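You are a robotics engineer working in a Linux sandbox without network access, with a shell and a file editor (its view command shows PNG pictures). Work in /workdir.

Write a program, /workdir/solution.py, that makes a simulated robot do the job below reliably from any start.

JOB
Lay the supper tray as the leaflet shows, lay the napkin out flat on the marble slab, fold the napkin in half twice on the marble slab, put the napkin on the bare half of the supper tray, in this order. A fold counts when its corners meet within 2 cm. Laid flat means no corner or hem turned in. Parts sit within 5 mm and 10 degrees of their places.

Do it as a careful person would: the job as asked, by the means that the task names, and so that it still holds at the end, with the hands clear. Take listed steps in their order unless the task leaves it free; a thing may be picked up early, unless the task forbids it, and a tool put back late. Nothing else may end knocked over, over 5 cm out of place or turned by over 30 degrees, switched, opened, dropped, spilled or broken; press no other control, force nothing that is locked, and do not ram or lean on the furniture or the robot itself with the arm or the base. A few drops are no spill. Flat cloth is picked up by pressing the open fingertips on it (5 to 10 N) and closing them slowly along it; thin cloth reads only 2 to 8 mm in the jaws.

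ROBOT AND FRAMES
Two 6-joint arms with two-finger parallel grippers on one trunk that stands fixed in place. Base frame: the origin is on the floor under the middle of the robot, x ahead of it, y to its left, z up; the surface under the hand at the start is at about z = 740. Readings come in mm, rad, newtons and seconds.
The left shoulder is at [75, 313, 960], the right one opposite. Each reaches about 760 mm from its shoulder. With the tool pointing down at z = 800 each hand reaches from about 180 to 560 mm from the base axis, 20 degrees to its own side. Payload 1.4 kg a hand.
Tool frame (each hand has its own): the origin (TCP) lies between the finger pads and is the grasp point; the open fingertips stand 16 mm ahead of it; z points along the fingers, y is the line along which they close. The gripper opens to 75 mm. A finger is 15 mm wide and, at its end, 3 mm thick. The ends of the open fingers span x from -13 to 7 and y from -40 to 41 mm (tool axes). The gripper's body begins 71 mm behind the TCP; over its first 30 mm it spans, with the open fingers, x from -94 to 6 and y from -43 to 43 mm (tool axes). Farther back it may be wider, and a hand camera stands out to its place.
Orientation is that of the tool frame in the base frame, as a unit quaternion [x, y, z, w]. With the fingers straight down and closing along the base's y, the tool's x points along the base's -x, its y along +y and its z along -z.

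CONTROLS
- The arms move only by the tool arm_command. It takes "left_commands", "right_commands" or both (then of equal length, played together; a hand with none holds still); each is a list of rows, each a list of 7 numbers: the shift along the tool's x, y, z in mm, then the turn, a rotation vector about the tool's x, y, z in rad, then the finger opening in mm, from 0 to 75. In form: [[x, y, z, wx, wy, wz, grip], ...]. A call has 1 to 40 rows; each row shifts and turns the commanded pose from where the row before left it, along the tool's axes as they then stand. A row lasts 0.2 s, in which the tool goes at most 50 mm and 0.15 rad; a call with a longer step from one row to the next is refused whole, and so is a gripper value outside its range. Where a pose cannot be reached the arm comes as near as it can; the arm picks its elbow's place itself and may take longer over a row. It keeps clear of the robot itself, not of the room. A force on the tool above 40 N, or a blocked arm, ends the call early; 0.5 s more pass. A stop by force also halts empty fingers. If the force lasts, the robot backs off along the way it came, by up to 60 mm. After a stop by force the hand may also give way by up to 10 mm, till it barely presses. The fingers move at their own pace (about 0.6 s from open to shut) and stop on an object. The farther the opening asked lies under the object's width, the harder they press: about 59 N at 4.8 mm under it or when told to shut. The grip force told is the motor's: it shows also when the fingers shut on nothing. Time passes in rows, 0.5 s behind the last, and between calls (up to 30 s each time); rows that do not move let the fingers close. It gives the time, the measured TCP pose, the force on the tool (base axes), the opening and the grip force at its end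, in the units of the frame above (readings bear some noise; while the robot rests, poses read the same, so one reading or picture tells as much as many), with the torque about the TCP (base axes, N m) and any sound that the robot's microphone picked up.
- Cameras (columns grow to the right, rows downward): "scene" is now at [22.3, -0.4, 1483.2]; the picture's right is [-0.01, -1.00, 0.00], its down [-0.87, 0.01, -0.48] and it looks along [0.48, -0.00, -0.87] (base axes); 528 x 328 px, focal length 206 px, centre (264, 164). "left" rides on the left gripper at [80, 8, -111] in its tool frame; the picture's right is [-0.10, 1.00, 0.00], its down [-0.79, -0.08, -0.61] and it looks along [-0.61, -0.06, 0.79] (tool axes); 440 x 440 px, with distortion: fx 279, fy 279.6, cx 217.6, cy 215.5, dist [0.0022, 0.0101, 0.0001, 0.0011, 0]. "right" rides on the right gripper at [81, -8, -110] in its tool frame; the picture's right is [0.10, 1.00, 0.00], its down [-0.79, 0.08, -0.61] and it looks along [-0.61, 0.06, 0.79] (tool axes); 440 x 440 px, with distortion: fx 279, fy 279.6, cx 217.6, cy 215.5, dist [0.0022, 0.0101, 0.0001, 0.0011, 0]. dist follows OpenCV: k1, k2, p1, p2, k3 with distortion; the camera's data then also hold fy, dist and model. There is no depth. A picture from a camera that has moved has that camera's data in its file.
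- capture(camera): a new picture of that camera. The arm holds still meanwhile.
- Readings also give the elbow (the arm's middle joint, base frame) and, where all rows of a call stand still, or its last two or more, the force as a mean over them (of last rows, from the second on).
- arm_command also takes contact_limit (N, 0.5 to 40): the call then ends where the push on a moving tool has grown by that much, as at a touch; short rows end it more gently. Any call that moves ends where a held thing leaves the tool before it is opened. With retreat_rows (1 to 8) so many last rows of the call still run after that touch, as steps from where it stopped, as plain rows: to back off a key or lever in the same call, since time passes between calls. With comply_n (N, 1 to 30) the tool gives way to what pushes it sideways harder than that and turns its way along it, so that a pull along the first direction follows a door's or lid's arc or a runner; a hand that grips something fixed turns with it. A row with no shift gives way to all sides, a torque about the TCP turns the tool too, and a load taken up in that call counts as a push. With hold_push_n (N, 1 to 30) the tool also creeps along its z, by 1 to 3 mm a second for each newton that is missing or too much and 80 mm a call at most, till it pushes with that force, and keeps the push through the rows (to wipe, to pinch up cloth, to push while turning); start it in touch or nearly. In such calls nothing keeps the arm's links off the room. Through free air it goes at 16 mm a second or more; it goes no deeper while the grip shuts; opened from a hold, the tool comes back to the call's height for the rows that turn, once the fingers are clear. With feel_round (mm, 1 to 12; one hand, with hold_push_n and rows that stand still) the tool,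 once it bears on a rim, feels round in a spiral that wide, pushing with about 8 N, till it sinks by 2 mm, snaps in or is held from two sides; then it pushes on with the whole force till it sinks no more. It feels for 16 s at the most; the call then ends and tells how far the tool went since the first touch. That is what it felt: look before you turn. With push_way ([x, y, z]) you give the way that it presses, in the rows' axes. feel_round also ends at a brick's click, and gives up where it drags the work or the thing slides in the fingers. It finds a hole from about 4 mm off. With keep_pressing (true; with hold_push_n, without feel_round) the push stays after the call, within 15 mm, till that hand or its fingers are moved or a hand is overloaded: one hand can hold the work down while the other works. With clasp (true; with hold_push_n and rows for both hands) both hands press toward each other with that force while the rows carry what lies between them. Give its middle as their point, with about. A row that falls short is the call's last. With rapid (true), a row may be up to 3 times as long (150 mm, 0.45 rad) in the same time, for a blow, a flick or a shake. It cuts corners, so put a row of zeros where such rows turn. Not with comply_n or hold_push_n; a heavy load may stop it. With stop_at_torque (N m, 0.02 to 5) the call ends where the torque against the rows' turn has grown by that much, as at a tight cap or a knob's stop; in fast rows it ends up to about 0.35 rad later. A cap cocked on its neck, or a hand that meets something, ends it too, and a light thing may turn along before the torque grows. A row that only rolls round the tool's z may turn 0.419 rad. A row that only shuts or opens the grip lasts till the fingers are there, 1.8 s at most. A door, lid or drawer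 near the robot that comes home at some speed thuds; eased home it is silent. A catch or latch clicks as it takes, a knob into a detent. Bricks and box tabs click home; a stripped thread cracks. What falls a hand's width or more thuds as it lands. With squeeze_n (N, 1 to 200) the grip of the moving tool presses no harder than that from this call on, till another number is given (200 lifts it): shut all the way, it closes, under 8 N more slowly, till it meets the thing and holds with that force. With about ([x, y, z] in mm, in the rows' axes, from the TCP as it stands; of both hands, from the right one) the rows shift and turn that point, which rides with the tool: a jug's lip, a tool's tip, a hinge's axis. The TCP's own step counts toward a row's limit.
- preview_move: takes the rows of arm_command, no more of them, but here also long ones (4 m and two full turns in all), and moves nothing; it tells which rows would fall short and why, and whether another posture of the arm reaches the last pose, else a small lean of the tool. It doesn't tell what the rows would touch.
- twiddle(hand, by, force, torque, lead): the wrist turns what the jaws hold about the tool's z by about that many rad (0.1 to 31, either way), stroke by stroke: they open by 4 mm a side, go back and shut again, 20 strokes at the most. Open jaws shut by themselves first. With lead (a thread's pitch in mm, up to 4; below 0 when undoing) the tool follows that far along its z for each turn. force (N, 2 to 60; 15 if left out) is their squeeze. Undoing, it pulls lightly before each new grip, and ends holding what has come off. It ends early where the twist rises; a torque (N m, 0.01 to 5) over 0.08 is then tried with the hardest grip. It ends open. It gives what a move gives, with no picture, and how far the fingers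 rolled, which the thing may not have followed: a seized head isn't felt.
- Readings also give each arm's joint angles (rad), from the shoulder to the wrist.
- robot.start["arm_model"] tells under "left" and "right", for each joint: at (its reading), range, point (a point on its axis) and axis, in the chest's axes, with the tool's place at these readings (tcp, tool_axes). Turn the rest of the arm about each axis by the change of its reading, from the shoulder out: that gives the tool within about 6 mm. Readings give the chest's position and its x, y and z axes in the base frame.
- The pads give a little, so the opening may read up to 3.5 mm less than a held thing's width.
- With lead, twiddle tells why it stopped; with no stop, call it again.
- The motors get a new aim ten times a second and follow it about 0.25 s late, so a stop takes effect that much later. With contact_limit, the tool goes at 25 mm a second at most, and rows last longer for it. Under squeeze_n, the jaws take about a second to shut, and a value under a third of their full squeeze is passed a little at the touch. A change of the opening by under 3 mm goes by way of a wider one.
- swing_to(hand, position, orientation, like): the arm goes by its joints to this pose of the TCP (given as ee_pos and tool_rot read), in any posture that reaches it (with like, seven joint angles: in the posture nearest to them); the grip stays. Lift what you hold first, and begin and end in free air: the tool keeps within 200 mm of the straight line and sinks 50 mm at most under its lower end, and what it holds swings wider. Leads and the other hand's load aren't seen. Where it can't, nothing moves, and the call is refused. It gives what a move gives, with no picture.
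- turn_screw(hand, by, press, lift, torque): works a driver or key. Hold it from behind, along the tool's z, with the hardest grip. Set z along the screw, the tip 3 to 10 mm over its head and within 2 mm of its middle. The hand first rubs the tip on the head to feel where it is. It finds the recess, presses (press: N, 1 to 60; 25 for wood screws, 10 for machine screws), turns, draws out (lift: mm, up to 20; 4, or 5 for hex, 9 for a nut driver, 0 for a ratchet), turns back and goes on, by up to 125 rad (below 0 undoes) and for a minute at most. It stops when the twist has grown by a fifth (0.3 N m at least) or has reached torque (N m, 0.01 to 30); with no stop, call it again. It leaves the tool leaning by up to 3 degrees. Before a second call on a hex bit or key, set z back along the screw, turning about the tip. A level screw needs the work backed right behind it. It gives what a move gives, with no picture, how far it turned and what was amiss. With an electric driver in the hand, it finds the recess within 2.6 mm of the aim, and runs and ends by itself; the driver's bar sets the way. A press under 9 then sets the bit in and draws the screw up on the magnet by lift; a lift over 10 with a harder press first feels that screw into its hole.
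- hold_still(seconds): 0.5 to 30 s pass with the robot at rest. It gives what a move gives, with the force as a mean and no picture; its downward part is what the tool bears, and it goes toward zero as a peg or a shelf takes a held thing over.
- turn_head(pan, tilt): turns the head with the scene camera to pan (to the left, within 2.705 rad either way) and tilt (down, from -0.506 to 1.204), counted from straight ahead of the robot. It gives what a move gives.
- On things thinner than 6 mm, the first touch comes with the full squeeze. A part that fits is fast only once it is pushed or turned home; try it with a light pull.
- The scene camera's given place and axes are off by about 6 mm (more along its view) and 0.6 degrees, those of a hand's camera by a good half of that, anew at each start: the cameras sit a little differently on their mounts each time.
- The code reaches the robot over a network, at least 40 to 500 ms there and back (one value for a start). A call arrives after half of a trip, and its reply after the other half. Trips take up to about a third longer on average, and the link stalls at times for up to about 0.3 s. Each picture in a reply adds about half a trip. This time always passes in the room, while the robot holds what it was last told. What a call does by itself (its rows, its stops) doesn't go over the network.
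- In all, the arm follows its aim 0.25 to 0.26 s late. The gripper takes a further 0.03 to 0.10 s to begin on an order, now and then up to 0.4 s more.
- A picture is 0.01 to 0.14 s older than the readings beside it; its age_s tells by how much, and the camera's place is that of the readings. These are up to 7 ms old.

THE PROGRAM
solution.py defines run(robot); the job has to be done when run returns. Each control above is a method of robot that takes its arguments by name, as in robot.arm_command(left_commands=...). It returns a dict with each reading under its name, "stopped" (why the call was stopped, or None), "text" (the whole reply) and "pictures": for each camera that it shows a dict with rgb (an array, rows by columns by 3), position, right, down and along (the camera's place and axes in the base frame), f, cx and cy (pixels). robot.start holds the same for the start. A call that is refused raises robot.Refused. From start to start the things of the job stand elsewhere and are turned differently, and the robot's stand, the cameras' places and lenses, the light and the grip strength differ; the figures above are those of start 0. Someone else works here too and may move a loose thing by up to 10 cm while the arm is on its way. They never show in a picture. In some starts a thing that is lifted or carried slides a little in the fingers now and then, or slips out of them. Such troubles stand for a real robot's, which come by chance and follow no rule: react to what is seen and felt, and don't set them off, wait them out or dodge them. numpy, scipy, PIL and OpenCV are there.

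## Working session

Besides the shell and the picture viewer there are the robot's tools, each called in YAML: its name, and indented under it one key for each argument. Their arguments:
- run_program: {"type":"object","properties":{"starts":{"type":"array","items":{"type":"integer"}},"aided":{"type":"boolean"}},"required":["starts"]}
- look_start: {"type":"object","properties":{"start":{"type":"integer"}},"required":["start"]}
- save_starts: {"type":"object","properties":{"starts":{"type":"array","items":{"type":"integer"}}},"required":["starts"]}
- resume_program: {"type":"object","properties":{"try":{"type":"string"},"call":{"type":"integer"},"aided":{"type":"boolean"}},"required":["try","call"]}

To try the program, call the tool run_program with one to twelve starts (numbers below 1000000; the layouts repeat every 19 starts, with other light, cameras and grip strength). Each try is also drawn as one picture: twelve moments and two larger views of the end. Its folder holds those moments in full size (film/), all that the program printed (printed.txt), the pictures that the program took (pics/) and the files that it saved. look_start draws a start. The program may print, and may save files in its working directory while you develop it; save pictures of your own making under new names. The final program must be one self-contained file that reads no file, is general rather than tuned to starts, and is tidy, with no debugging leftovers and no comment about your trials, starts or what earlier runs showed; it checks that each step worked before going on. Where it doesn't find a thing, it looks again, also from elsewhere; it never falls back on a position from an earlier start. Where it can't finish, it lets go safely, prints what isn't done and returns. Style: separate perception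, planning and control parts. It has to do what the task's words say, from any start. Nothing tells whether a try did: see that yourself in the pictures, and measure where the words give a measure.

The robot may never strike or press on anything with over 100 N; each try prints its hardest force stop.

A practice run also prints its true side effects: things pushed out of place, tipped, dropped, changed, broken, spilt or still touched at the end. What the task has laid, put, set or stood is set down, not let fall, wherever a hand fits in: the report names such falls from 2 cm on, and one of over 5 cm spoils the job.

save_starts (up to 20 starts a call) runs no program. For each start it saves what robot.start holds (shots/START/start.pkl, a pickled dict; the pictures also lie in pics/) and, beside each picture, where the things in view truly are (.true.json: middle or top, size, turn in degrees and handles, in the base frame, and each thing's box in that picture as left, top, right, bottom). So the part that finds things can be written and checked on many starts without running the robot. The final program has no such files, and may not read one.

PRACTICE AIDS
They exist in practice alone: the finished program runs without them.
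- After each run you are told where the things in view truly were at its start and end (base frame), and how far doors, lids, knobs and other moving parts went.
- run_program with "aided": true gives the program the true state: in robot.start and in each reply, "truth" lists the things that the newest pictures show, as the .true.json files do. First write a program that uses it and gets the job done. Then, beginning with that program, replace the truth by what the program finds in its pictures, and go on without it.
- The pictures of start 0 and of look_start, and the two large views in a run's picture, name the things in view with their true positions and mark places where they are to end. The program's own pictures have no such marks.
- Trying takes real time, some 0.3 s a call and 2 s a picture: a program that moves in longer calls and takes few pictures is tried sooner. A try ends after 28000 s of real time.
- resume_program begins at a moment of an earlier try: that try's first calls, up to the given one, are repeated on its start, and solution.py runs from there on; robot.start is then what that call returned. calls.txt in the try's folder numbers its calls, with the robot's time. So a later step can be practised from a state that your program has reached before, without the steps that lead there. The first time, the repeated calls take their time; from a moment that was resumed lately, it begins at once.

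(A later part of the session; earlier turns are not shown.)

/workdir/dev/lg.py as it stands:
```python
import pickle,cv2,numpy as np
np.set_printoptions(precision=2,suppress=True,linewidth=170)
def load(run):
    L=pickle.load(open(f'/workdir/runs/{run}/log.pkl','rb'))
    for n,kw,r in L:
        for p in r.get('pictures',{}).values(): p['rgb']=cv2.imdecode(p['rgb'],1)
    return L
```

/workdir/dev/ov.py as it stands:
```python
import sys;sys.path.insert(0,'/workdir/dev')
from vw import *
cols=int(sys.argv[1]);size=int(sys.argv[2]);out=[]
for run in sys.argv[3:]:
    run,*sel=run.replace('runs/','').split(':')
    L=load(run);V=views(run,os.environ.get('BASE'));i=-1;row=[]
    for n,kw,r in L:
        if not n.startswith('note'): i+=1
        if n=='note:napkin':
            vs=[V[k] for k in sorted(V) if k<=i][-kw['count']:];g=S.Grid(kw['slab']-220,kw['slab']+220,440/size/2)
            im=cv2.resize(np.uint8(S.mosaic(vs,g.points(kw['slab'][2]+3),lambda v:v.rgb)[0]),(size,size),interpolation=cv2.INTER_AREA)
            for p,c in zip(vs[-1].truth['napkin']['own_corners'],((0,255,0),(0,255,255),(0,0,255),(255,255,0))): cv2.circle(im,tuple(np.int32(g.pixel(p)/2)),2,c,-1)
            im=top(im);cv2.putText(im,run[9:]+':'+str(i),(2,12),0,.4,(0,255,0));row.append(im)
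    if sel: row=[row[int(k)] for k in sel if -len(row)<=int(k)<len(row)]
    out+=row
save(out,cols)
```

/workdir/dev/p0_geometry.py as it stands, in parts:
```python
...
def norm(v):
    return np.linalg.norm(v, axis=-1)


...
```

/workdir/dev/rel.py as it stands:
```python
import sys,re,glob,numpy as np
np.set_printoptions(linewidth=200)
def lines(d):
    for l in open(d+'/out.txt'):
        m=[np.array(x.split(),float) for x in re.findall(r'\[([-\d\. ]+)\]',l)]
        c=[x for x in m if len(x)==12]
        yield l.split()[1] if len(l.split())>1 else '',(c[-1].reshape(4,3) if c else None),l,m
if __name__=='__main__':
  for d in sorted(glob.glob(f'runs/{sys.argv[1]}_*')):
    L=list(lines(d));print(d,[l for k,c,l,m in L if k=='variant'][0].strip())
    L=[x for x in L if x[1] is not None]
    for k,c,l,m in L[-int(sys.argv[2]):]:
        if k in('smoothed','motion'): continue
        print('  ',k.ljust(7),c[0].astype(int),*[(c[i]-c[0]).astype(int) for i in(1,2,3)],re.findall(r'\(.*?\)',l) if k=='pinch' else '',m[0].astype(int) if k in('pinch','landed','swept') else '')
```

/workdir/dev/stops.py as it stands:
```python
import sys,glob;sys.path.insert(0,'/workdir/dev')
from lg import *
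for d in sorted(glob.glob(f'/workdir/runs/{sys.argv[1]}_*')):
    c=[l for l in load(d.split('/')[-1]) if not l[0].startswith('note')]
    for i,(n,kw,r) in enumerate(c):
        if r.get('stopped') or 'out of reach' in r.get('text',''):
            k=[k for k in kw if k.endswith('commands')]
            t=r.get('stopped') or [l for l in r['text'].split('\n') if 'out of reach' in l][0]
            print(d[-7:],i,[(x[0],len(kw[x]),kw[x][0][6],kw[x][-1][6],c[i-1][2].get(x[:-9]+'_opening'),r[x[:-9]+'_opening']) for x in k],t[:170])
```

run_program:
  starts: [2,3,21,7,8,10,13,14,17,29,32,36]
  aided: true

```text
start 2: the program ran to its end; ended at 541 s after 236 calls; force stops 0; side effects: none; picture: runs/029_start2/film.png
truly, at the start (base frame, mm): pudding cup middle [500.0, 589.0, 767.0], turned 71.0 degrees; cream bottle middle [296.0, 707.0, 790.0], turned -2.0 degrees; cinnamon shaker middle [398.0, 712.0, 769.0], turned -132.0 degrees; pudding spoon middle [220.0, 666.0, 765.0], turned -108.0 degrees; napkin middle [332.0, 313.0, 758.0], its own corners [[353.0, 391.0, 741.0], [363.0, 266.0, 741.0], [297.0, 211.0, 741.0], [220.0, 359.0, 741.0]], 32% lying open; marble slab top [365.0, 330.0, 740.0], turned -90.0 degrees; bare half of the supper tray top [286.0, 0.0, 748.0], turned -90.0 degrees; supper tray middle [350.0, 0.0, 752.0], turned -90.0 degrees; serving board middle [309.0, 633.0, 750.0], turned -108.0 degrees
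truly, at the end (base frame, mm): pudding cup middle [500.0, 589.0, 767.0], turned 71.0 degrees; cream bottle middle [296.0, 707.0, 790.0], turned -2.0 degrees; cinnamon shaker middle [398.0, 712.0, 769.0], turned -132.0 degrees; pudding spoon middle [220.0, 666.0, 765.0], turned -108.0 degrees; napkin middle [276.0, 26.0, 753.0], its own corners [[328.0, 106.0, 748.0], [318.0, 107.0, 749.0], [329.0, 106.0, 756.0], [326.0, 105.0, 757.0]], 25% lying open; marble slab top [365.0, 330.0, 740.0], turned -90.0 degrees; bare half of the supper tray top [286.0, 0.0, 748.0], turned -90.0 degrees
truly, parts that move: left lid clip turns from 0 (shut) to 70 (open) degrees: 70 at the start, 70 to 70 on the way, 70 at the end; little cooker dial turns from 0 (shut) to 180 (open) degrees: 0 at the start, 0 to 0 on the way, 0 at the end; right lid clip turns from 0 (shut) to 70 (open) degrees: 70 at the start, 70 to 70 on the way, 70 at the end
real time 1171 cpu 23

start 3: the program ran to its end; ended at 538 s after 233 calls; force stops 0; side effects: none; picture: runs/029_start3/film.png
truly, at the start (base frame, mm): pudding cup middle [571.0, 608.0, 767.0], turned 56.0 degrees; cream bottle middle [408.0, 746.0, 759.0], turned -171.0 degrees; cinnamon shaker middle [337.0, 726.0, 755.0], turned 12.0 degrees; pudding spoon middle [305.0, 595.0, 765.0], turned -79.0 degrees; napkin middle [382.0, 313.0, 758.0], its own corners [[403.0, 391.0, 741.0], [413.0, 266.0, 741.0], [347.0, 211.0, 741.0], [270.0, 359.0, 741.0]], 32% lying open; marble slab top [415.0, 330.0, 740.0], turned -90.0 degrees; bare half of the supper tray top [336.0, 0.0, 748.0], turned -90.0 degrees; supper tray middle [400.0, 0.0, 752.0], turned -90.0 degrees; serving board middle [399.0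, 609.0, 750.0], turned -79.0 degrees
truly, at the end (base frame, mm): pudding cup middle [571.0, 608.0, 767.0], turned 56.0 degrees; cream bottle middle [408.0, 746.0, 759.0], turned -171.0 degrees; cinnamon shaker middle [337.0, 726.0, 755.0], turned 12.0 degrees; pudding spoon middle [305.0, 595.0, 765.0], turned -79.0 degrees; napkin middle [313.0, 14.0, 752.0], its own corners [[368.0, 91.0, 749.0], [390.0, 91.0, 749.0], [330.0, 92.0, 752.0], [298.0, 63.0, 751.0]], 27% lying open; marble slab top [415.0, 330.0, 740.0], turned -90.0 degrees; bare half of the supper tray top [336.0, 0.0, 748.0], turned -90.0 degrees
truly, parts that move: left lid clip turns from 0 (shut) to 70 (open) degrees: 70 at the start, 70 to 70 on the way, 70 at the end; right lid clip turns from 0 (shut) to 70 (open) degrees: 70 at the start, 70 to 70 on the way, 70 at the end
real time 1142 cpu 21

start 21: the program ran to its end; ended at 596 s after 250 calls; force stops 0; side effects: none; picture: runs/029_start21/film.png
truly, at the start (base frame, mm): pudding cup middle [499.0, 589.0, 767.0], turned 72.0 degrees; cream bottle middle [296.0, 707.0, 790.0], turned -2.0 degrees; cinnamon shaker middle [398.0, 713.0, 769.0], turned -132.0 degrees; pudding spoon middle [219.0, 666.0, 765.0], turned -108.0 degrees; napkin middle [332.0, 313.0, 758.0], its own corners [[353.0, 391.0, 741.0], [363.0, 266.0, 741.0], [296.0, 211.0, 741.0], [219.0, 359.0, 741.0]], 32% lying open; marble slab top [365.0, 330.0, 740.0], turned -90.0 degrees; bare half of the supper tray top [286.0, 0.0, 748.0], turned -90.0 degrees; supper tray middle [350.0, 0.0, 752.0], turned -90.0 degrees; serving board middle [309.0, 633.0, 750.0], turned -108.0 degrees
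truly, at the end (base frame, mm): pudding cup middle [499.0, 589.0, 767.0], turned 72.0 degrees; cream bottle middle [296.0, 707.0, 790.0], turned -2.0 degrees; cinnamon shaker middle [398.0, 713.0, 769.0], turned -132.0 degrees; pudding spoon middle [219.0, 666.0, 765.0], turned -108.0 degrees; napkin middle [277.0, 41.0, 755.0], its own corners [[325.0, 105.0, 750.0], [332.0, 105.0, 749.0], [325.0, 106.0, 764.0], [310.0, 104.0, 760.0]], 24% lying open; bare half of the supper tray top [285.0, -2.0, 748.0], turned -90.0 degrees
truly, parts that move: left lid clip turns from 0 (shut) to 70 (open) degrees: 70 at the start, 70 to 70 on the way, 70 at the end; little cooker dial turns from 0 (shut) to 180 (open) degrees: 0 at the start, 0 to 0 on the way, 0 at the end; right lid clip turns from 0 (shut) to 70 (open) degrees: 70 at the start, 70 to 70 on the way, 70 at the end
real time 1214 cpu 23

start 7: the program ran to its end; ended at 597 s after 239 calls; force stops 0; side effects: none; picture: runs/029_start7/film.png
truly, at the start (base frame, mm): pudding cup middle [439.0, 498.0, 777.0], turned -133.0 degrees; cream bottle middle [298.0, 679.0, 780.0], turned -99.0 degrees; cinnamon shaker middle [463.0, 596.0, 779.0], turned 175.0 degrees; pudding spoon middle [234.0, 567.0, 765.0], turned -92.0 degrees; napkin middle [332.0, 263.0, 758.0], its own corners [[353.0, 341.0, 741.0], [363.0, 216.0, 741.0], [296.0, 161.0, 741.0], [219.0, 309.0, 741.0]], 32% lying open; marble slab top [365.0, 280.0, 740.0], turned -90.0 degrees; bare half of the supper tray top [286.0, -50.0, 748.0], turned -90.0 degrees; supper tray middle [350.0, -50.0, 752.0], turned -90.0 degrees; serving board middle [328.0, 559.0, 750.0], turned -92.0 degrees
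truly, at the end (base frame, mm): pudding cup middle [436.0, 516.0, 777.0], turned -123.0 degrees; cream bottle middle [298.0, 679.0, 780.0], turned -99.0 degrees; cinnamon shaker middle [463.0, 600.0, 779.0], turned 176.0 degrees; pudding spoon middle [234.0, 568.0, 765.0], turned -91.0 degrees; napkin middle [265.0, -54.0, 752.0], its own corners [[320.0, 31.0, 750.0], [323.0, 37.0, 749.0], [332.0, 7.0, 749.0], [304.0, 2.0, 757.0]], 28% lying open; marble slab top [365.0, 280.0, 740.0], turned -90.0 degrees; bare half of the supper tray top [281.0, -44.0, 748.0], turned -92.0 degrees
truly, parts that move: left lid clip turns from 0 (shut) to 70 (open) degrees: 70 at the start, 70 to 70 on the way, 70 at the end
real time 1190 cpu 22

start 8: the program ran to its end; ended at 582 s after 244 calls; force stops 0; side effects: none; picture: runs/029_start8/film.png
truly, at the start (base frame, mm): pudding cup middle [359.0, 544.0, 767.0], turned 29.0 degrees; cinnamon shaker middle [448.0, 400.0, 779.0], turned -92.0 degrees; pudding spoon middle [258.0, 385.0, 765.0], turned -85.0 degrees; napkin middle [332.0, 113.0, 758.0], its own corners [[353.0, 191.0, 741.0], [363.0, 66.0, 741.0], [297.0, 11.0, 741.0], [220.0, 159.0, 741.0]], 32% lying open; bare half of the supper tray top [286.0, -200.0, 748.0], turned -90.0 degrees; supper tray middle [350.0, -200.0, 752.0], turned -90.0 degrees; serving board middle [352.0, 391.0, 750.0], turned -85.0 degrees
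truly, at the end (base frame, mm): pudding cup middle [359.0, 544.0, 767.0], turned 29.0 degrees; cinnamon shaker middle [442.0, 403.0, 779.0], turned -95.0 degrees; pudding spoon middle [249.0, 405.0, 765.0], turned -100.0 degrees; napkin middle [291.0, -162.0, 753.0], its own corners [[346.0, -94.0, 749.0], [340.0, -95.0, 752.0], [354.0, -98.0, 749.0], [352.0, -83.0, 760.0]], 25% lying open; marble slab top [365.0, 130.0, 740.0], turned -90.0 degrees; bare half of the supper tray top [286.0, -200.0, 748.0], turned -90.0 degrees
truly, parts that move: left lid clip turns from 0 (shut) to 70 (open) degrees: 70 at the start, 70 to 70 on the way, 70 at the end
real time 1115 cpu 22

start 10: the program ran to its end; ended at 465 s after 209 calls; force stops 0; side effects: none; picture: runs/029_start10/film.png
truly, at the start (base frame, mm): pudding cup middle [523.0, 489.0, 767.0], turned -138.0 degrees; cream bottle middle [343.0, 545.0, 790.0], turned 62.0 degrees; cinnamon shaker middle [371.0, 628.0, 769.0], turned -80.0 degrees; pudding spoon middle [264.0, 494.0, 765.0], turned -99.0 degrees; napkin middle [332.0, 213.0, 758.0], its own corners [[353.0, 291.0, 741.0], [363.0, 166.0, 741.0], [297.0, 111.0, 741.0], [220.0, 259.0, 741.0]], 32% lying open; marble slab top [365.0, 230.0, 740.0], turned -90.0 degrees; bare half of the supper tray top [286.0, -100.0, 748.0], turned -90.0 degrees; supper tray middle [350.0, -100.0, 752.0], turned -90.0 degrees; serving board middle [357.0, 475.0, 750.0], turned -99.0 degrees
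truly, at the end (base frame, mm): pudding cup middle [523.0, 489.0, 767.0], turned -138.0 degrees; cream bottle middle [343.0, 545.0, 790.0], turned 62.0 degrees; cinnamon shaker middle [371.0, 628.0, 769.0], turned -80.0 degrees; pudding spoon middle [264.0, 494.0, 765.0], turned -99.0 degrees; napkin middle [386.0, 218.0, 744.0], its own corners [[500.0, 378.0, 742.0], [489.0, 100.0, 741.0], [269.0, 65.0, 741.0], [236.0, 314.0, 758.0]], 85% lying open; marble slab top [365.0, 230.0, 740.0], turned -90.0 degrees; bare half of the supper tray top [286.0, -100.0, 748.0], turned -90.0 degrees; daisy pitcher middle [425.0, -498.0, 800.0], turned -90.0 degrees; serving board middle [357.0, 475.0, 750.0], turned -99.0 degrees; coaster middle [275.0, -495.0, 743.0], turned -90.0 degrees; left lid clip middle [385.0, -610.0, 833.0], turned to 70.0 degrees (shut 0.0, open 70.0); little crock middle [385.0, -720.0, 811.0], turned -90.0 degrees; little cooker dial middle [283.0, -720.0, 777.0], turned to 0.0 degrees (shut 0.0, open 180.0); little slow cooker middle [357.0, -720.0, 788.0], turned -90.0 degrees; supper tray middle [350.0, -100.0, 752.0], turned -90.0 degrees; supper tray leaflet middle [728.0, 152.0, 873.0], turned -103.0 degrees
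truly, parts that move: left lid clip turns from 0 (shut) to 70 (open) degrees: 70 at the start, 70 to 70 on the way, 70 at the end; little cooker dial turns from 0 (shut) to 180 (open) degrees: 0 at the start, 0 to 0 on the way, 0 at the end
CRASH Trouble("the napkin doesn't lie flat")
real time 805 cpu 19

start 13: the program ran to its end; ended at 584 s after 257 calls; force stops 0; side effects: none; picture: runs/029_start13/film.png
truly, at the start (base frame, mm): pudding cup middle [396.0, 541.0, 777.0], turned 153.0 degrees; cream bottle middle [331.0, 447.0, 790.0], turned 67.0 degrees; cinnamon shaker middle [176.0, 541.0, 769.0], turned 83.0 degrees; pudding spoon middle [244.0, 503.0, 765.0], turned -87.0 degrees; napkin middle [332.0, 213.0, 758.0], its own corners [[353.0, 291.0, 741.0], [363.0, 166.0, 741.0], [297.0, 111.0, 741.0], [220.0, 259.0, 741.0]], 32% lying open; marble slab top [365.0, 230.0, 740.0], turned -90.0 degrees; bare half of the supper tray top [286.0, -100.0, 748.0], turned -90.0 degrees; supper tray middle [350.0, -100.0, 752.0], turned -90.0 degrees; serving board middle [339.0, 504.0, 750.0], turned -87.0 degrees; supper tray leaflet middle [689.0, 282.0, 873.0], turned -96.0 degrees
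truly, at the end (base frame, mm): pudding cup middle [394.0, 554.0, 777.0], turned 156.0 degrees; cream bottle middle [335.0, 461.0, 790.0], turned 66.0 degrees; cinnamon shaker middle [176.0, 541.0, 769.0], turned 83.0 degrees; pudding spoon middle [245.0, 507.0, 765.0], turned -84.0 degrees; napkin middle [302.0, -47.0, 758.0], its own corners [[368.0, 3.0, 749.0], [357.0, 3.0, 750.0], [369.0, 5.0, 751.0], [371.0, 1.0, 766.0]], 19% lying open; marble slab top [365.0, 230.0, 740.0], turned -90.0 degrees; bare half of the supper tray top [286.0, -100.0, 748.0], turned -90.0 degrees
truly, parts that move: left lid clip turns from 0 (shut) to 70 (open) degrees: 70 at the start, 70 to 70 on the way, 70 at the end
real time 1160 cpu 23

start 14: the program ran to its end; ended at 617 s after 247 calls; force stops 0; side effects: none; picture: runs/029_start14/film.png
truly, at the start (base frame, mm): pudding cup middle [367.0, 590.0, 777.0], turned -175.0 degrees; cream bottle middle [495.0, 648.0, 759.0], turned 96.0 degrees; cinnamon shaker middle [503.0, 511.0, 769.0], turned -60.0 degrees; pudding spoon middle [217.0, 576.0, 765.0], turned -83.0 degrees; napkin middle [332.0, 263.0, 758.0], its own corners [[353.0, 341.0, 741.0], [363.0, 216.0, 741.0], [297.0, 161.0, 741.0], [220.0, 309.0, 741.0]], 32% lying open; marble slab top [365.0, 280.0, 740.0], turned -90.0 degrees; bare half of the supper tray top [286.0, -50.0, 748.0], turned -90.0 degrees; supper tray middle [350.0, -50.0, 752.0], turned -90.0 degrees; serving board middle [311.0, 584.0, 750.0], turned -83.0 degrees
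truly, at the end (base frame, mm): pudding cup middle [367.0, 590.0, 777.0], turned -175.0 degrees; cream bottle middle [495.0, 648.0, 759.0], turned 96.0 degrees; cinnamon shaker middle [503.0, 511.0, 769.0], turned -60.0 degrees; pudding spoon middle [217.0, 576.0, 765.0], turned -83.0 degrees; napkin middle [302.0, -12.0, 754.0], its own corners [[359.0, 53.0, 750.0], [358.0, 60.0, 772.0], [355.0, 59.0, 772.0], [351.0, 58.0, 774.0]], 24% lying open; marble slab top [365.0, 280.0, 740.0], turned -90.0 degrees; bare half of the supper tray top [286.0, -51.0, 748.0], turned -90.0 degrees
truly, parts that move: left lid clip turns from 0 (shut) to 70 (open) degrees: 70 at the start, 70 to 70 on the way, 70 at the end; little cooker dial turns from 0 (shut) to 180 (open) degrees: 0 at the start, 0 to 0 on the way, 0 at the end
real time 1266 cpu 23

start 17: the program ran to its end; ended at 525 s after 217 calls; force stops 0; side effects: none; picture: runs/029_start17/film.png
truly, at the start (base frame, mm): pudding cup middle [427.0, 599.0, 767.0], turned -156.0 degrees; cream bottle middle [531.0, 471.0, 790.0], turned 18.0 degrees; cinnamon shaker middle [311.0, 361.0, 769.0], turned -157.0 degrees; pudding spoon middle [311.0, 491.0, 765.0], turned -91.0 degrees; napkin middle [382.0, 163.0, 758.0], its own corners [[403.0, 241.0, 741.0], [413.0, 116.0, 741.0], [347.0, 61.0, 741.0], [270.0, 209.0, 741.0]], 32% lying open; marble slab top [415.0, 180.0, 740.0], turned -90.0 degrees; bare half of the supper tray top [336.0, -150.0, 748.0], turned -90.0 degrees; supper tray middle [400.0, -150.0, 752.0], turned -90.0 degrees; serving board middle [406.0, 486.0, 750.0], turned -91.0 degrees; supper tray leaflet middle [751.0, 83.0, 873.0], turned -85.0 degrees
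truly, at the end (base frame, mm): pudding cup middle [427.0, 599.0, 767.0], turned -156.0 degrees; cinnamon shaker middle [270.0, 378.0, 755.0], turned -94.0 degrees; pudding spoon middle [311.0, 491.0, 765.0], turned -91.0 degrees; napkin middle [379.0, 215.0, 742.0], its own corners [[490.0, 377.0, 741.0], [499.0, 97.0, 744.0], [308.0, 59.0, 751.0], [249.0, 310.0, 741.0]], 84% lying open; marble slab top [415.0, 180.0, 740.0], turned -90.0 degrees; bare half of the supper tray top [336.0, -150.0, 748.0], turned -90.0 degrees; coaster middle [325.0, -545.0, 743.0], turned -90.0 degrees; daisy pitcher middle [475.0, -548.0, 800.0], turned -90.0 degrees; left lid clip middle [435.0, -659.0, 833.0], turned to 70.0 degrees (shut 0.0, open 70.0); supper tray middle [400.0, -150.0, 752.0], turned -90.0 degrees; serving board middle [406.0, 486.0, 750.0], turned -91.0 degrees; little crock middle [435.0, -770.0, 811.0], turned -90.0 degrees; little slow cooker middle [407.0, -770.0, 788.0], turned -90.0 degrees
truly, parts that move: left lid clip turns from 0 (shut) to 70 (open) degrees: 70 at the start, 70 to 70 on the way, 70 at the end
CRASH Trouble("the napkin doesn't lie flat")
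real time 926 cpu 19

start 29: the program ran to its end; ended at 657 s after 262 calls; force stops 0; side effects: none; picture: runs/029_start29/film.png
truly, at the start (base frame, mm): pudding cup middle [522.0, 490.0, 767.0], turned -138.0 degrees; cream bottle middle [343.0, 545.0, 790.0], turned 62.0 degrees; cinnamon shaker middle [371.0, 628.0, 769.0], turned -80.0 degrees; pudding spoon middle [264.0, 494.0, 765.0], turned -99.0 degrees; napkin middle [332.0, 213.0, 758.0], its own corners [[353.0, 291.0, 741.0], [363.0, 166.0, 741.0], [297.0, 111.0, 741.0], [219.0, 259.0, 741.0]], 32% lying open; marble slab top [365.0, 230.0, 740.0], turned -90.0 degrees; bare half of the supper tray top [286.0, -100.0, 748.0], turned -90.0 degrees; supper tray middle [350.0, -100.0, 752.0], turned -90.0 degrees; serving board middle [357.0, 476.0, 750.0], turned -99.0 degrees
truly, at the end (base frame, mm): pudding cup middle [522.0, 490.0, 767.0], turned -138.0 degrees; cream bottle middle [337.0, 570.0, 790.0], turned 71.0 degrees; pudding spoon middle [268.0, 507.0, 765.0], turned -90.0 degrees; napkin middle [287.0, -70.0, 753.0], its own corners [[343.0, 6.0, 749.0], [329.0, 6.0, 749.0], [332.0, 6.0, 749.0], [326.0, 6.0, 762.0]], 25% lying open; bare half of the supper tray top [286.0, -100.0, 748.0], turned -90.0 degrees
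truly, parts that move: left lid clip turns from 0 (shut) to 70 (open) degrees: 70 at the start, 70 to 70 on the way, 70 at the end; little cooker dial turns from 0 (shut) to 180 (open) degrees: 0 at the start, 0 to 0 on the way, 0 at the end
real time 1352 cpu 23

start 32: the program ran to its end; ended at 563 s after 231 calls; force stops 0; side effects: none; picture: runs/029_start32/film.png
truly, at the start (base frame, mm): pudding cup middle [396.0, 541.0, 777.0], turned 153.0 degrees; cream bottle middle [331.0, 447.0, 790.0], turned 68.0 degrees; cinnamon shaker middle [176.0, 541.0, 769.0], turned 83.0 degrees; pudding spoon middle [244.0, 503.0, 765.0], turned -87.0 degrees; napkin middle [332.0, 213.0, 758.0], its own corners [[353.0, 291.0, 741.0], [363.0, 166.0, 741.0], [297.0, 111.0, 741.0], [219.0, 259.0, 741.0]], 32% lying open; marble slab top [365.0, 230.0, 740.0], turned -90.0 degrees; bare half of the supper tray top [286.0, -100.0, 748.0], turned -90.0 degrees; supper tray middle [350.0, -100.0, 752.0], turned -90.0 degrees; serving board middle [339.0, 504.0, 750.0], turned -87.0 degrees; supper tray leaflet middle [689.0, 282.0, 873.0], turned -96.0 degrees
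truly, at the end (base frame, mm): pudding cup middle [395.0, 542.0, 777.0], turned 152.0 degrees; cream bottle middle [344.0, 498.0, 769.0], turned 163.0 degrees; pudding spoon middle [241.0, 507.0, 765.0], turned -93.0 degrees; napkin middle [261.0, -70.0, 753.0], its own corners [[308.0, 7.0, 748.0], [307.0, 7.0, 749.0], [306.0, 2.0, 751.0], [312.0, 10.0, 763.0]], 24% lying open; marble slab top [365.0, 230.0, 740.0], turned -90.0 degrees; bare half of the supper tray top [286.0, -100.0, 748.0], turned -90.0 degrees
truly, parts that move: left lid clip turns from 0 (shut) to 70 (open) degrees: 70 at the start, 70 to 70 on the way, 70 at the end
real time 1138 cpu 22

start 36: the program ran to its end; ended at 646 s after 267 calls; force stops 0; side effects: none; picture: runs/029_start36/film.png
truly, at the start (base frame, mm): pudding cup middle [427.0, 599.0, 767.0], turned -156.0 degrees; cream bottle middle [532.0, 470.0, 790.0], turned 18.0 degrees; cinnamon shaker middle [311.0, 361.0, 769.0], turned -157.0 degrees; pudding spoon middle [311.0, 491.0, 765.0], turned -91.0 degrees; napkin middle [382.0, 163.0, 758.0], its own corners [[403.0, 241.0, 741.0], [413.0, 116.0, 741.0], [347.0, 61.0, 741.0], [270.0, 209.0, 741.0]], 32% lying open; bare half of the supper tray top [336.0, -150.0, 748.0], turned -90.0 degrees; serving board middle [406.0, 486.0, 750.0], turned -91.0 degrees; supper tray middle [400.0, -150.0, 752.0], turned -90.0 degrees
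truly, at the end (base frame, mm): pudding cup middle [427.0, 599.0, 767.0], turned -156.0 degrees; cream bottle middle [532.0, 470.0, 790.0], turned 18.0 degrees; cinnamon shaker middle [314.0, 365.0, 769.0], turned -147.0 degrees; pudding spoon middle [311.0, 491.0, 765.0], turned -91.0 degrees; napkin middle [341.0, -122.0, 754.0], its own corners [[411.0, -63.0, 749.0], [402.0, -61.0, 749.0], [414.0, -52.0, 749.0], [419.0, -65.0, 749.0]], 24% lying open; marble slab top [415.0, 180.0, 740.0], turned -90.0 degrees; bare half of the supper tray top [336.0, -150.0, 748.0], turned -90.0 degrees
truly, parts that move: left lid clip turns from 0 (shut) to 70 (open) degrees: 70 at the start, 70 to 70 on the way, 70 at the end
real time 1302 cpu 23
```

```bash
cd /workdir && cat > dev/st.py <<'E'
import sys,re,glob,numpy as np;sys.path.insert(0,'/workdir/dev')
from rel import lines
f=lambda v:'('+','.join(str(int(x)) for x in v)+')'
R=[]
for d in glob.glob(f'runs/{sys.argv[1]}_*'):
    L=list(lines(d));v=([int(l.split()[-1]) for k,c,l,m in L if k=='variant']+[0])[0];o=f'v{v} {d[14:]}:';flat=False
    for k,c,l,m in L:
        if c is not None: C=c
        if k=='LOOK' and not flat: o+=' '+l.split()[-2]
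        if k=='TROUBLE': o+=' !'+l.split('TROUBLE')[1].strip()[:28]
        if k=='pinch' and flat: o+=' p'+'/'.join(re.findall(r'\((.*?),',l))
        if k=='STAGE':
            s=l.split()[2]
            if s=='flat':
                flat=True;m_=C.mean(0);a=np.arctan2(*(C-m_)[:,1::-1].T)%(2*np.pi);I=np.argsort(a);o+=' z'+f(C[I,2])+'\n    '
                continue
            c=C[I]
            if s=='fold1': o+=f' F1 {f(c[1]-c[0])}{f(c[2]-c[3])}'
            else: o+=f' {s} '+''.join(f(c[i,:2]-c[0,:2]) for i in(1,2,3))+f'={np.linalg.norm(c[:,None]-c,axis=2).max():.0f}'
    R.append((v,o))
for v,o in sorted(R): print(o)
E
python3 dev/st.py 029
```

```text
v0 29: 0.32 0.4 !the fingers closed on nothin 0.41 0.84 0.93 0.94 z(5,16,1,14)
     p2.2/2.0 F1 (0,9,0)(10,16,8) p8.1 fold2 (-3,10)(0,9)(-11,4)=17 ironed (-6,13)(-3,11)(-8,9)=22 p2.5 tray (-14,6)(-9,2)(-12,-10)=18 end (-14,0)(-11,0)(-17,0)=21
v1 14: 0.32 0.45 0.83 0.97 0.97 z(1,13,4,10)
     p2.0/2.0 F1 (3,-8,2)(5,7,5) p2.9 fold2 (3,-8)(-5,-6)(-11,-5)=25 ironed (4,-7)(-4,5)(-2,3)=16 p4.1 tray (5,-15)(2,-19)(1,-27)=28 end (-1,7)(-4,6)(-8,5)=26
v2 32: 0.32 0.46 0.85 0.94 0.95 z(7,15,1,17)
     p2.3/1.8 F1 (-6,0,1)(-2,5,11) p2.1 fold2 (-3,0)(-2,5)(4,-10)=17 ironed (-1,-1)(0,4)(11,-11)=19 p2.1 tray (-1,-1)(-2,4)(13,-12)=22 end (-1,0)(-2,-5)(4,3)=16
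v3 17: 0.32 0.44 !a hand was stopped 0.48 0.85 0.84 0.89 !a hand was stopped 0.89 !the fingers closed on nothin 0.89 0.81 0.84
v4 21: 0.32 0.46 !a hand was stopped 0.48 0.88 0.96 0.94 z(5,18,15,14)
     p1.9/1.9 F1 (-2,2,0)(21,10,-9) p3.5 fold2 (-2,3)(19,12)(-6,4)=34 ironed (5,3)(20,10)(2,15)=26 p5.8 tray (6,2)(15,0)(-6,-11)=25 end (7,0)(0,1)(-15,-1)=25
v5 36: 0.32 0.44 !a hand was stopped 0.47 0.85 0.96 0.96 z(9,16,1,12)
     p1.9/1.5 F1 (-8,9,-3)(-4,3,-2) p2.9 fold2 (-9,7)(2,15)(4,12)=15 ironed (-9,7)(3,16)(6,14)=17 p7.3 tray (-8,2)(1,12)(5,-5)=17 !stroke a hand was stopped end (-9,2)(3,11)(8,-2)=17
v6 3: 0.32 0.41 0.95 0.95 z(1,1,7,1)
     p1.6/2.0 !the napkin can't be carried  F1 (-70,-14,3)(-34,-2,1) p2.4 fold2 (-69,-19)(-31,1)(18,-4)=88 ironed (-70,-15)(-31,7)(24,-4)=95 p2.0 tray (-68,-30)(-35,2)(22,1)=95 !stroke the napkin slipped, o end (-70,-28)(-38,1)(22,0)=96
v7 10: 0.32 0.43 0.89 0.91 0.95 0.92 0.91 0.88 0.85 !an arm was stopped on its wa 0.85
v8 8: 0.32 0.44 0.88 0.96 0.97 z(5,7,1,10)
     p1.7/1.5 F1 (-6,-2,5)(-18,-3,13) p2.3 fold2 (-4,-4)(2,9)(10,-9)=20 ironed (-4,-4)(8,7)(17,-11)=22 p10.5 tray (-3,-6)(7,1)(14,-18)=23 end (-6,-1)(8,-4)(6,11)=19
v9 13: 0.32 0.46 !the fingers closed on nothin 0.48 0.85 0.96 0.96 z(7,15,1,13)
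     p1.8/1.8 F1 (-15,3,2)(-10,1,-2) p3.0 fold2 (-15,2)(-5,2)(-6,1)=21 ironed (-12,1)(0,7)(6,3)=18 p3.4 tray (-11,-2)(0,0)(4,-14)=19 end (-11,0)(1,2)(3,-2)=21
v10 7: 0.32 0.43 0.85 0.95 0.96 z(7,13,2,9)
     p2.0/2.0 F1 (4,9,0)(22,8,4) p2.0 fold2 (5,9)(12,-19)(-20,-24)=44 ironed (4,9)(11,-20)(-21,-25)=44 p2.5 tray (3,6)(14,-24)(-17,-37)=49 end (3,6)(12,-24)(-16,-29)=41
v11 2: 0.32 0.42 0.86 0.95 0.96 z(10,12,3,11)
     p1.5/2.0 F1 (-12,11,-6)(6,5,7) p2.2 fold2 (-9,8)(1,6)(-12,3)=14 ironed (-7,8)(5,2)(5,-2)=16 p2.9 tray (-10,4)(2,-1)(-1,-8)=15 end (-10,1)(1,0)(-2,-1)=13
```

```bash
cd /workdir; python3 dev/ov.py 6 300 029_start17:1:3:4:5:6:8 029_start10:2:3:4:5:6:7 029_start21:1:5:6:8 029_start7:4:5 ; for s in 21 7 8 29 3; do grep -A8 "STAGE flat" runs/029_start$s/out.txt | sed 's/  */ /g' | cut -c1-170; done; python3 dev/stops.py 029 | cut -c1-200
```

```text
136 STAGE flat
144 pinch [(1.9, 81, 0), (1.9, 103, 9)] [265 372 10 286 149 9] [510 428 5 270 377 32 298 117 11 546 146 14] 0.9 775.0
147 motion seen [ -6. 17. -13. 16.] true [ -8. 8. -13. 6.] tips [342. 388. 825.] [506 434 5 344 392 105 374 123 87 542 154 14]
150 motion seen [-16. 18. 1. 20.] true [-18. 12. 3. 8.] tips [478. 187. 789.] [522 436 5 436 418 69 486 155 45 532 158 14]
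151 landed [467 428 13 495 195 9] [97, 99] [ 1. -0. 2. -1. 3. -2.] [529 439 5 469 431 33 502 163 8 533 163 17] 0.46 775.0
157 swept [523 433 12 553 195 18] [531 441 3 529 443 3 578 169 1 555 157 2] 0.49 756.0
163 LOOK 0.47 [155 283 119 294] [6 2 9 1 2 3 6 4] [531 441 3 529 443 3 573 168 1 552 158 10] 0.49 756.0
163 STAGE fold1
169 smoothed [526 439 3 524 441 4 565 164 1 545 155 10] 0.49 756.0
119 STAGE flat
127 pinch [(2.0, 85, 0), (2.0, 81, 10)] [265 402 11 257 153 8] [516 426 7 269 419 27 260 136 8 520 141 9] 0.89 777.0
130 motion seen [-10. 0. 0. 0.] true [-12. -2. -3. -3.] tips [342. 411. 826.] [520 424 7 343 429 100 342 142 84 514 141 9]
133 motion seen [-16. 2. 9. 1.] true [-19. 0. 7. -3.] tips [456. 419. 790.] [530 424 7 457 436 65 453 151 44 507 143 9]
134 landed [488 423 13 470 172 12] [91, 88] [-2. -2. 2. -1. 6. 1.] [536 425 8 488 439 27 474 155 7 506 144 9] 0.47 775.0
142 swept [548 422 13 527 167 14] [547 424 3 551 433 3 525 154 14 504 143 8] 0.49 760.0
148 LOOK 0.48 [140 288 133 293] [ 4 7 4 10 4 3 2 6] [547 424 3 551 433 3 525 151 12 503 143 8] 0.5 760.0
148 STAGE fold1
154 smoothed [545 430 2 549 438 2 524 152 12 502 144 8] 0.5 760.0
120 STAGE flat
127 pinch [(1.7, -85, 0), (1.5, 95, 10)] [266 269 12 279 24 12] [526 295 5 268 282 32 273 7 14 544 14 10] 0.9 772.0
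130 motion seen [-3. 2. -9. 1.] true [-4. -2. -8. -6.] tips [350. 281. 826.] [526 295 5 351 293 106 355 16 91 544 14 10]
133 motion seen [-0. -5. -5. -5.] true [-2. -2. -9. -6.] tips [463. 288. 791.] [528 295 4 464 301 71 466 29 47 543 14 11]
134 landed [485 284 13 504 36 14] [-85, 94] [ 2. -1. 2. -1. 6. 3.] [530 294 4 486 295 33 495 22 12 543 14 12] 0.49 773.0
144 swept [543 289 13 556 32 5] [530 291 4 524 289 9 533 7 15 553 15 11] 0.5 767.0
150 LOOK 0.47 [146 283 132 297] [ 6 8 8 8 2 7 5 10] [530 291 4 524 289 9 535 10 22 553 13 9] 0.5 767.0
150 STAGE fold1
156 smoothed [528 292 4 521 288 10 534 9 23 551 11 9] 0.5 767.0
149 STAGE flat
157 pinch [(2.2, 87, 0), (2.0, 92, 5)] [271 342 11 271 94 10] [502 378 14 274 357 28 277 79 11 520 102 14] 0.84 773.0
160 motion seen [-13. 12. -9. 12.] true [-17. 6. -20. 5.] tips [351. 357. 826.] [504 379 13 351 371 103 359 85 89 515 102 14]
163 motion seen [-23. 12. -2. 12.] true [-30. 10. -14. 4.] tips [444. 375. 789.] [510 378 19 445 389 65 460 106 49 502 106 14]
164 landed [473 380 12 471 124 15] [94, 92] [-1. -1. 1. 1. 6. 3.] [512 382 13 474 394 28 475 110 14 502 107 15] 0.46 776.0
172 swept [533 383 11 525 117 9] [520 386 1 520 395 1 521 119 15 502 103 11] 0.48 764.0
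178 LOOK 0.46 [138 289 138 283] [ 2 7 14 13 4 9 4 6] [520 386 1 520 395 1 512 119 19 502 103 11] 0.48 764.0
178 STAGE fold1
182 smoothed [517 385 3 516 393 3 509 120 20 499 104 11] 0.48 763.0
96 STAGE flat
105 pinch [(1.6, 96, 0), (2.0, 92, 9)] [269 430 15 284 176 7] [510 475 1 550 188 1 290 150 6 271 435 17] 0.87 767.0
108 motion seen [-24. 10. -12. 11.] true [-25. 13. -12. 7.] tips [367. 183. 830.] [510 475 1 549 187 1 371 161 85 347 447 90]
111 motion seen [-20. 13. -14. 13.] true [-22. 13. -13. 8.] tips [478. 199. 791.] [513 475 1 548 188 1 483 177 41 440 458 53]
112 landed [463 461 14 498 205 14] [94, 87] [-2. -1. 3. -3. 5. 3.] [514 475 1 549 188 1 504 183 3 464 464 15] 0.49 766.0
119 TROUBLE the napkin can't be carried to [520. 467. 749.][392, 0]
128 LOOK 0.48 [134 290 146 294] [ 7 3 15 12 4 3 12 4] [516 475 1 550 189 1 516 187 2 446 461 4] 0.49 759.0
128 STAGE fold1
134 smoothed [511 475 1 550 192 1 508 189 2 441 461 4] 0.49 758.0
start10 142 [('l', 21, 40.0, 0.0, 40.0, 40.0), ('r', 21, 40.0, 0.0, 40.0, 40.0)] right hand out of reach, approached as far as the arm can: row 5 (row 5: the arm would meet the robot's body; short by 
start10 190 [('r', 17, 40.0, 40.0, 72.6, 39.7)] right hand out of reach, approached as far as the arm can: row 14 (row 14: the arm would meet the other arm; short by 23.0 mm and 0.035 rad)
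start10 192 [('r', 4, 40.0, 40.0, 39.7, 39.7)] right hand out of reach, approached as far as the arm can: row 1 (row 1: the arm would meet the other arm; short by 26.0 mm and 0.035 rad)
start10 194 [('r', 4, 40.0, 40.0, 39.7, 39.7)] right hand out of reach, approached as far as the arm can: row 1 (row 1: the arm would meet the other arm; short by 32.0 mm and 0.035 rad)
start10 196 [('r', 4, 40.0, 40.0, 39.7, 39.7)] right hand out of reach, approached as far as the arm can: row 1 (row 1: the arm would meet the other arm; short by 32.0 mm and 0.035 rad)
start10 198 [('r', 4, 40.0, 40.0, 39.7, 39.7)] right hand out of reach, approached as far as the arm can: row 1 (row 1: the arm would meet the other arm; short by 32.0 mm and 0.035 rad)
start10 200 [('r', 4, 40.0, 40.0, 39.7, 39.7)] right hand out of reach, approached as far as the arm can: row 1 (row 1: the arm would meet the other arm; short by 30.0 mm and 0.035 rad)
start13 62 [('l', 22, 40.0, 0.0, 40.0, 2.1), ('r', 22, 40.0, 0.0, 40.0, 0.0)] stopped in row 22 (right hand): the held thing left the tool; the commanded pose is now the measured one
start13 247 [('r', 28, 0.0, 70.0, 0.0, 57.4)] right hand out of reach, approached as far as the arm can: row 21 (row 21: the arm would meet the other arm; short by 3.0 mm and 0.0 rad)
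start14 225 [('r', 28, 0.0, 70.0, 0.0, 69.6)] right hand out of reach, approached as far as the arm can: row 28 (row 28: the arm would meet the other arm; short by 15.0 mm and 0.052 rad)
start17 58 [('l', 5, 0.0, 0.0, 2.3, 2.3), ('r', 5, 0.0, 0.0, 0.0, 0.0)] stopped in row 4 (right hand): the held thing left the tool; the commanded pose is now the measured one
start17 148 [('l', 5, 0.0, 0.0, 1.9, 1.9), ('r', 5, 0.0, 0.0, 0.0, 0.0)] stopped in row 5 (right hand): the held thing left the tool; the commanded pose is now the measured one
_start2 216 [('r', 28, 0.0, 70.0, 0.0, 36.6)] right hand out of reach, approached as far as the arm can: row 16 (row 16: the arm would meet the other arm; short by 3.0 mm and 0.0 rad)
start21 61 [('l', 5, 0.0, 0.0, 1.6, 1.6), ('r', 5, 0.0, 0.0, 0.0, 0.0)] stopped in row 4 (right hand): the held thing left the tool; the commanded pose is now the measured one
_start3 208 [('r', 28, 0.0, 70.0, 0.0, 70.0)] right hand out of reach, approached as far as the arm can: row 28 (row 28: the arm would meet the other arm; short by 9.0 mm and 0.017 rad)
_start3 210 [('r', 8, 70.0, 70.0, 70.4, 70.4)] right hand out of reach, approached as far as the arm can: row 1 (row 1: the arm would meet the other arm; short by 15.0 mm and 0.017 rad)
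start36 60 [('l', 5, 0.0, 0.0, 9.0, 9.0), ('r', 5, 0.0, 0.0, 0.0, 0.0)] stopped in row 4 (right hand): the held thing left the tool; the commanded pose is now the measured one
start36 239 [('r', 28, 0.0, 70.0, 0.0, 8.0)] right hand out of reach, approached as far as the arm can: row 9 (row 9: the arm would meet the other arm; short by 4.0 mm and 0.0 rad)
start36 243 [('r', 5, 0.0, 0.0, 0.0, 0.0)] right hand out of reach, approached as far as the arm can: row 2 (row 2: the arm would meet the other arm; short by 15.0 mm and 0.017 rad)
```

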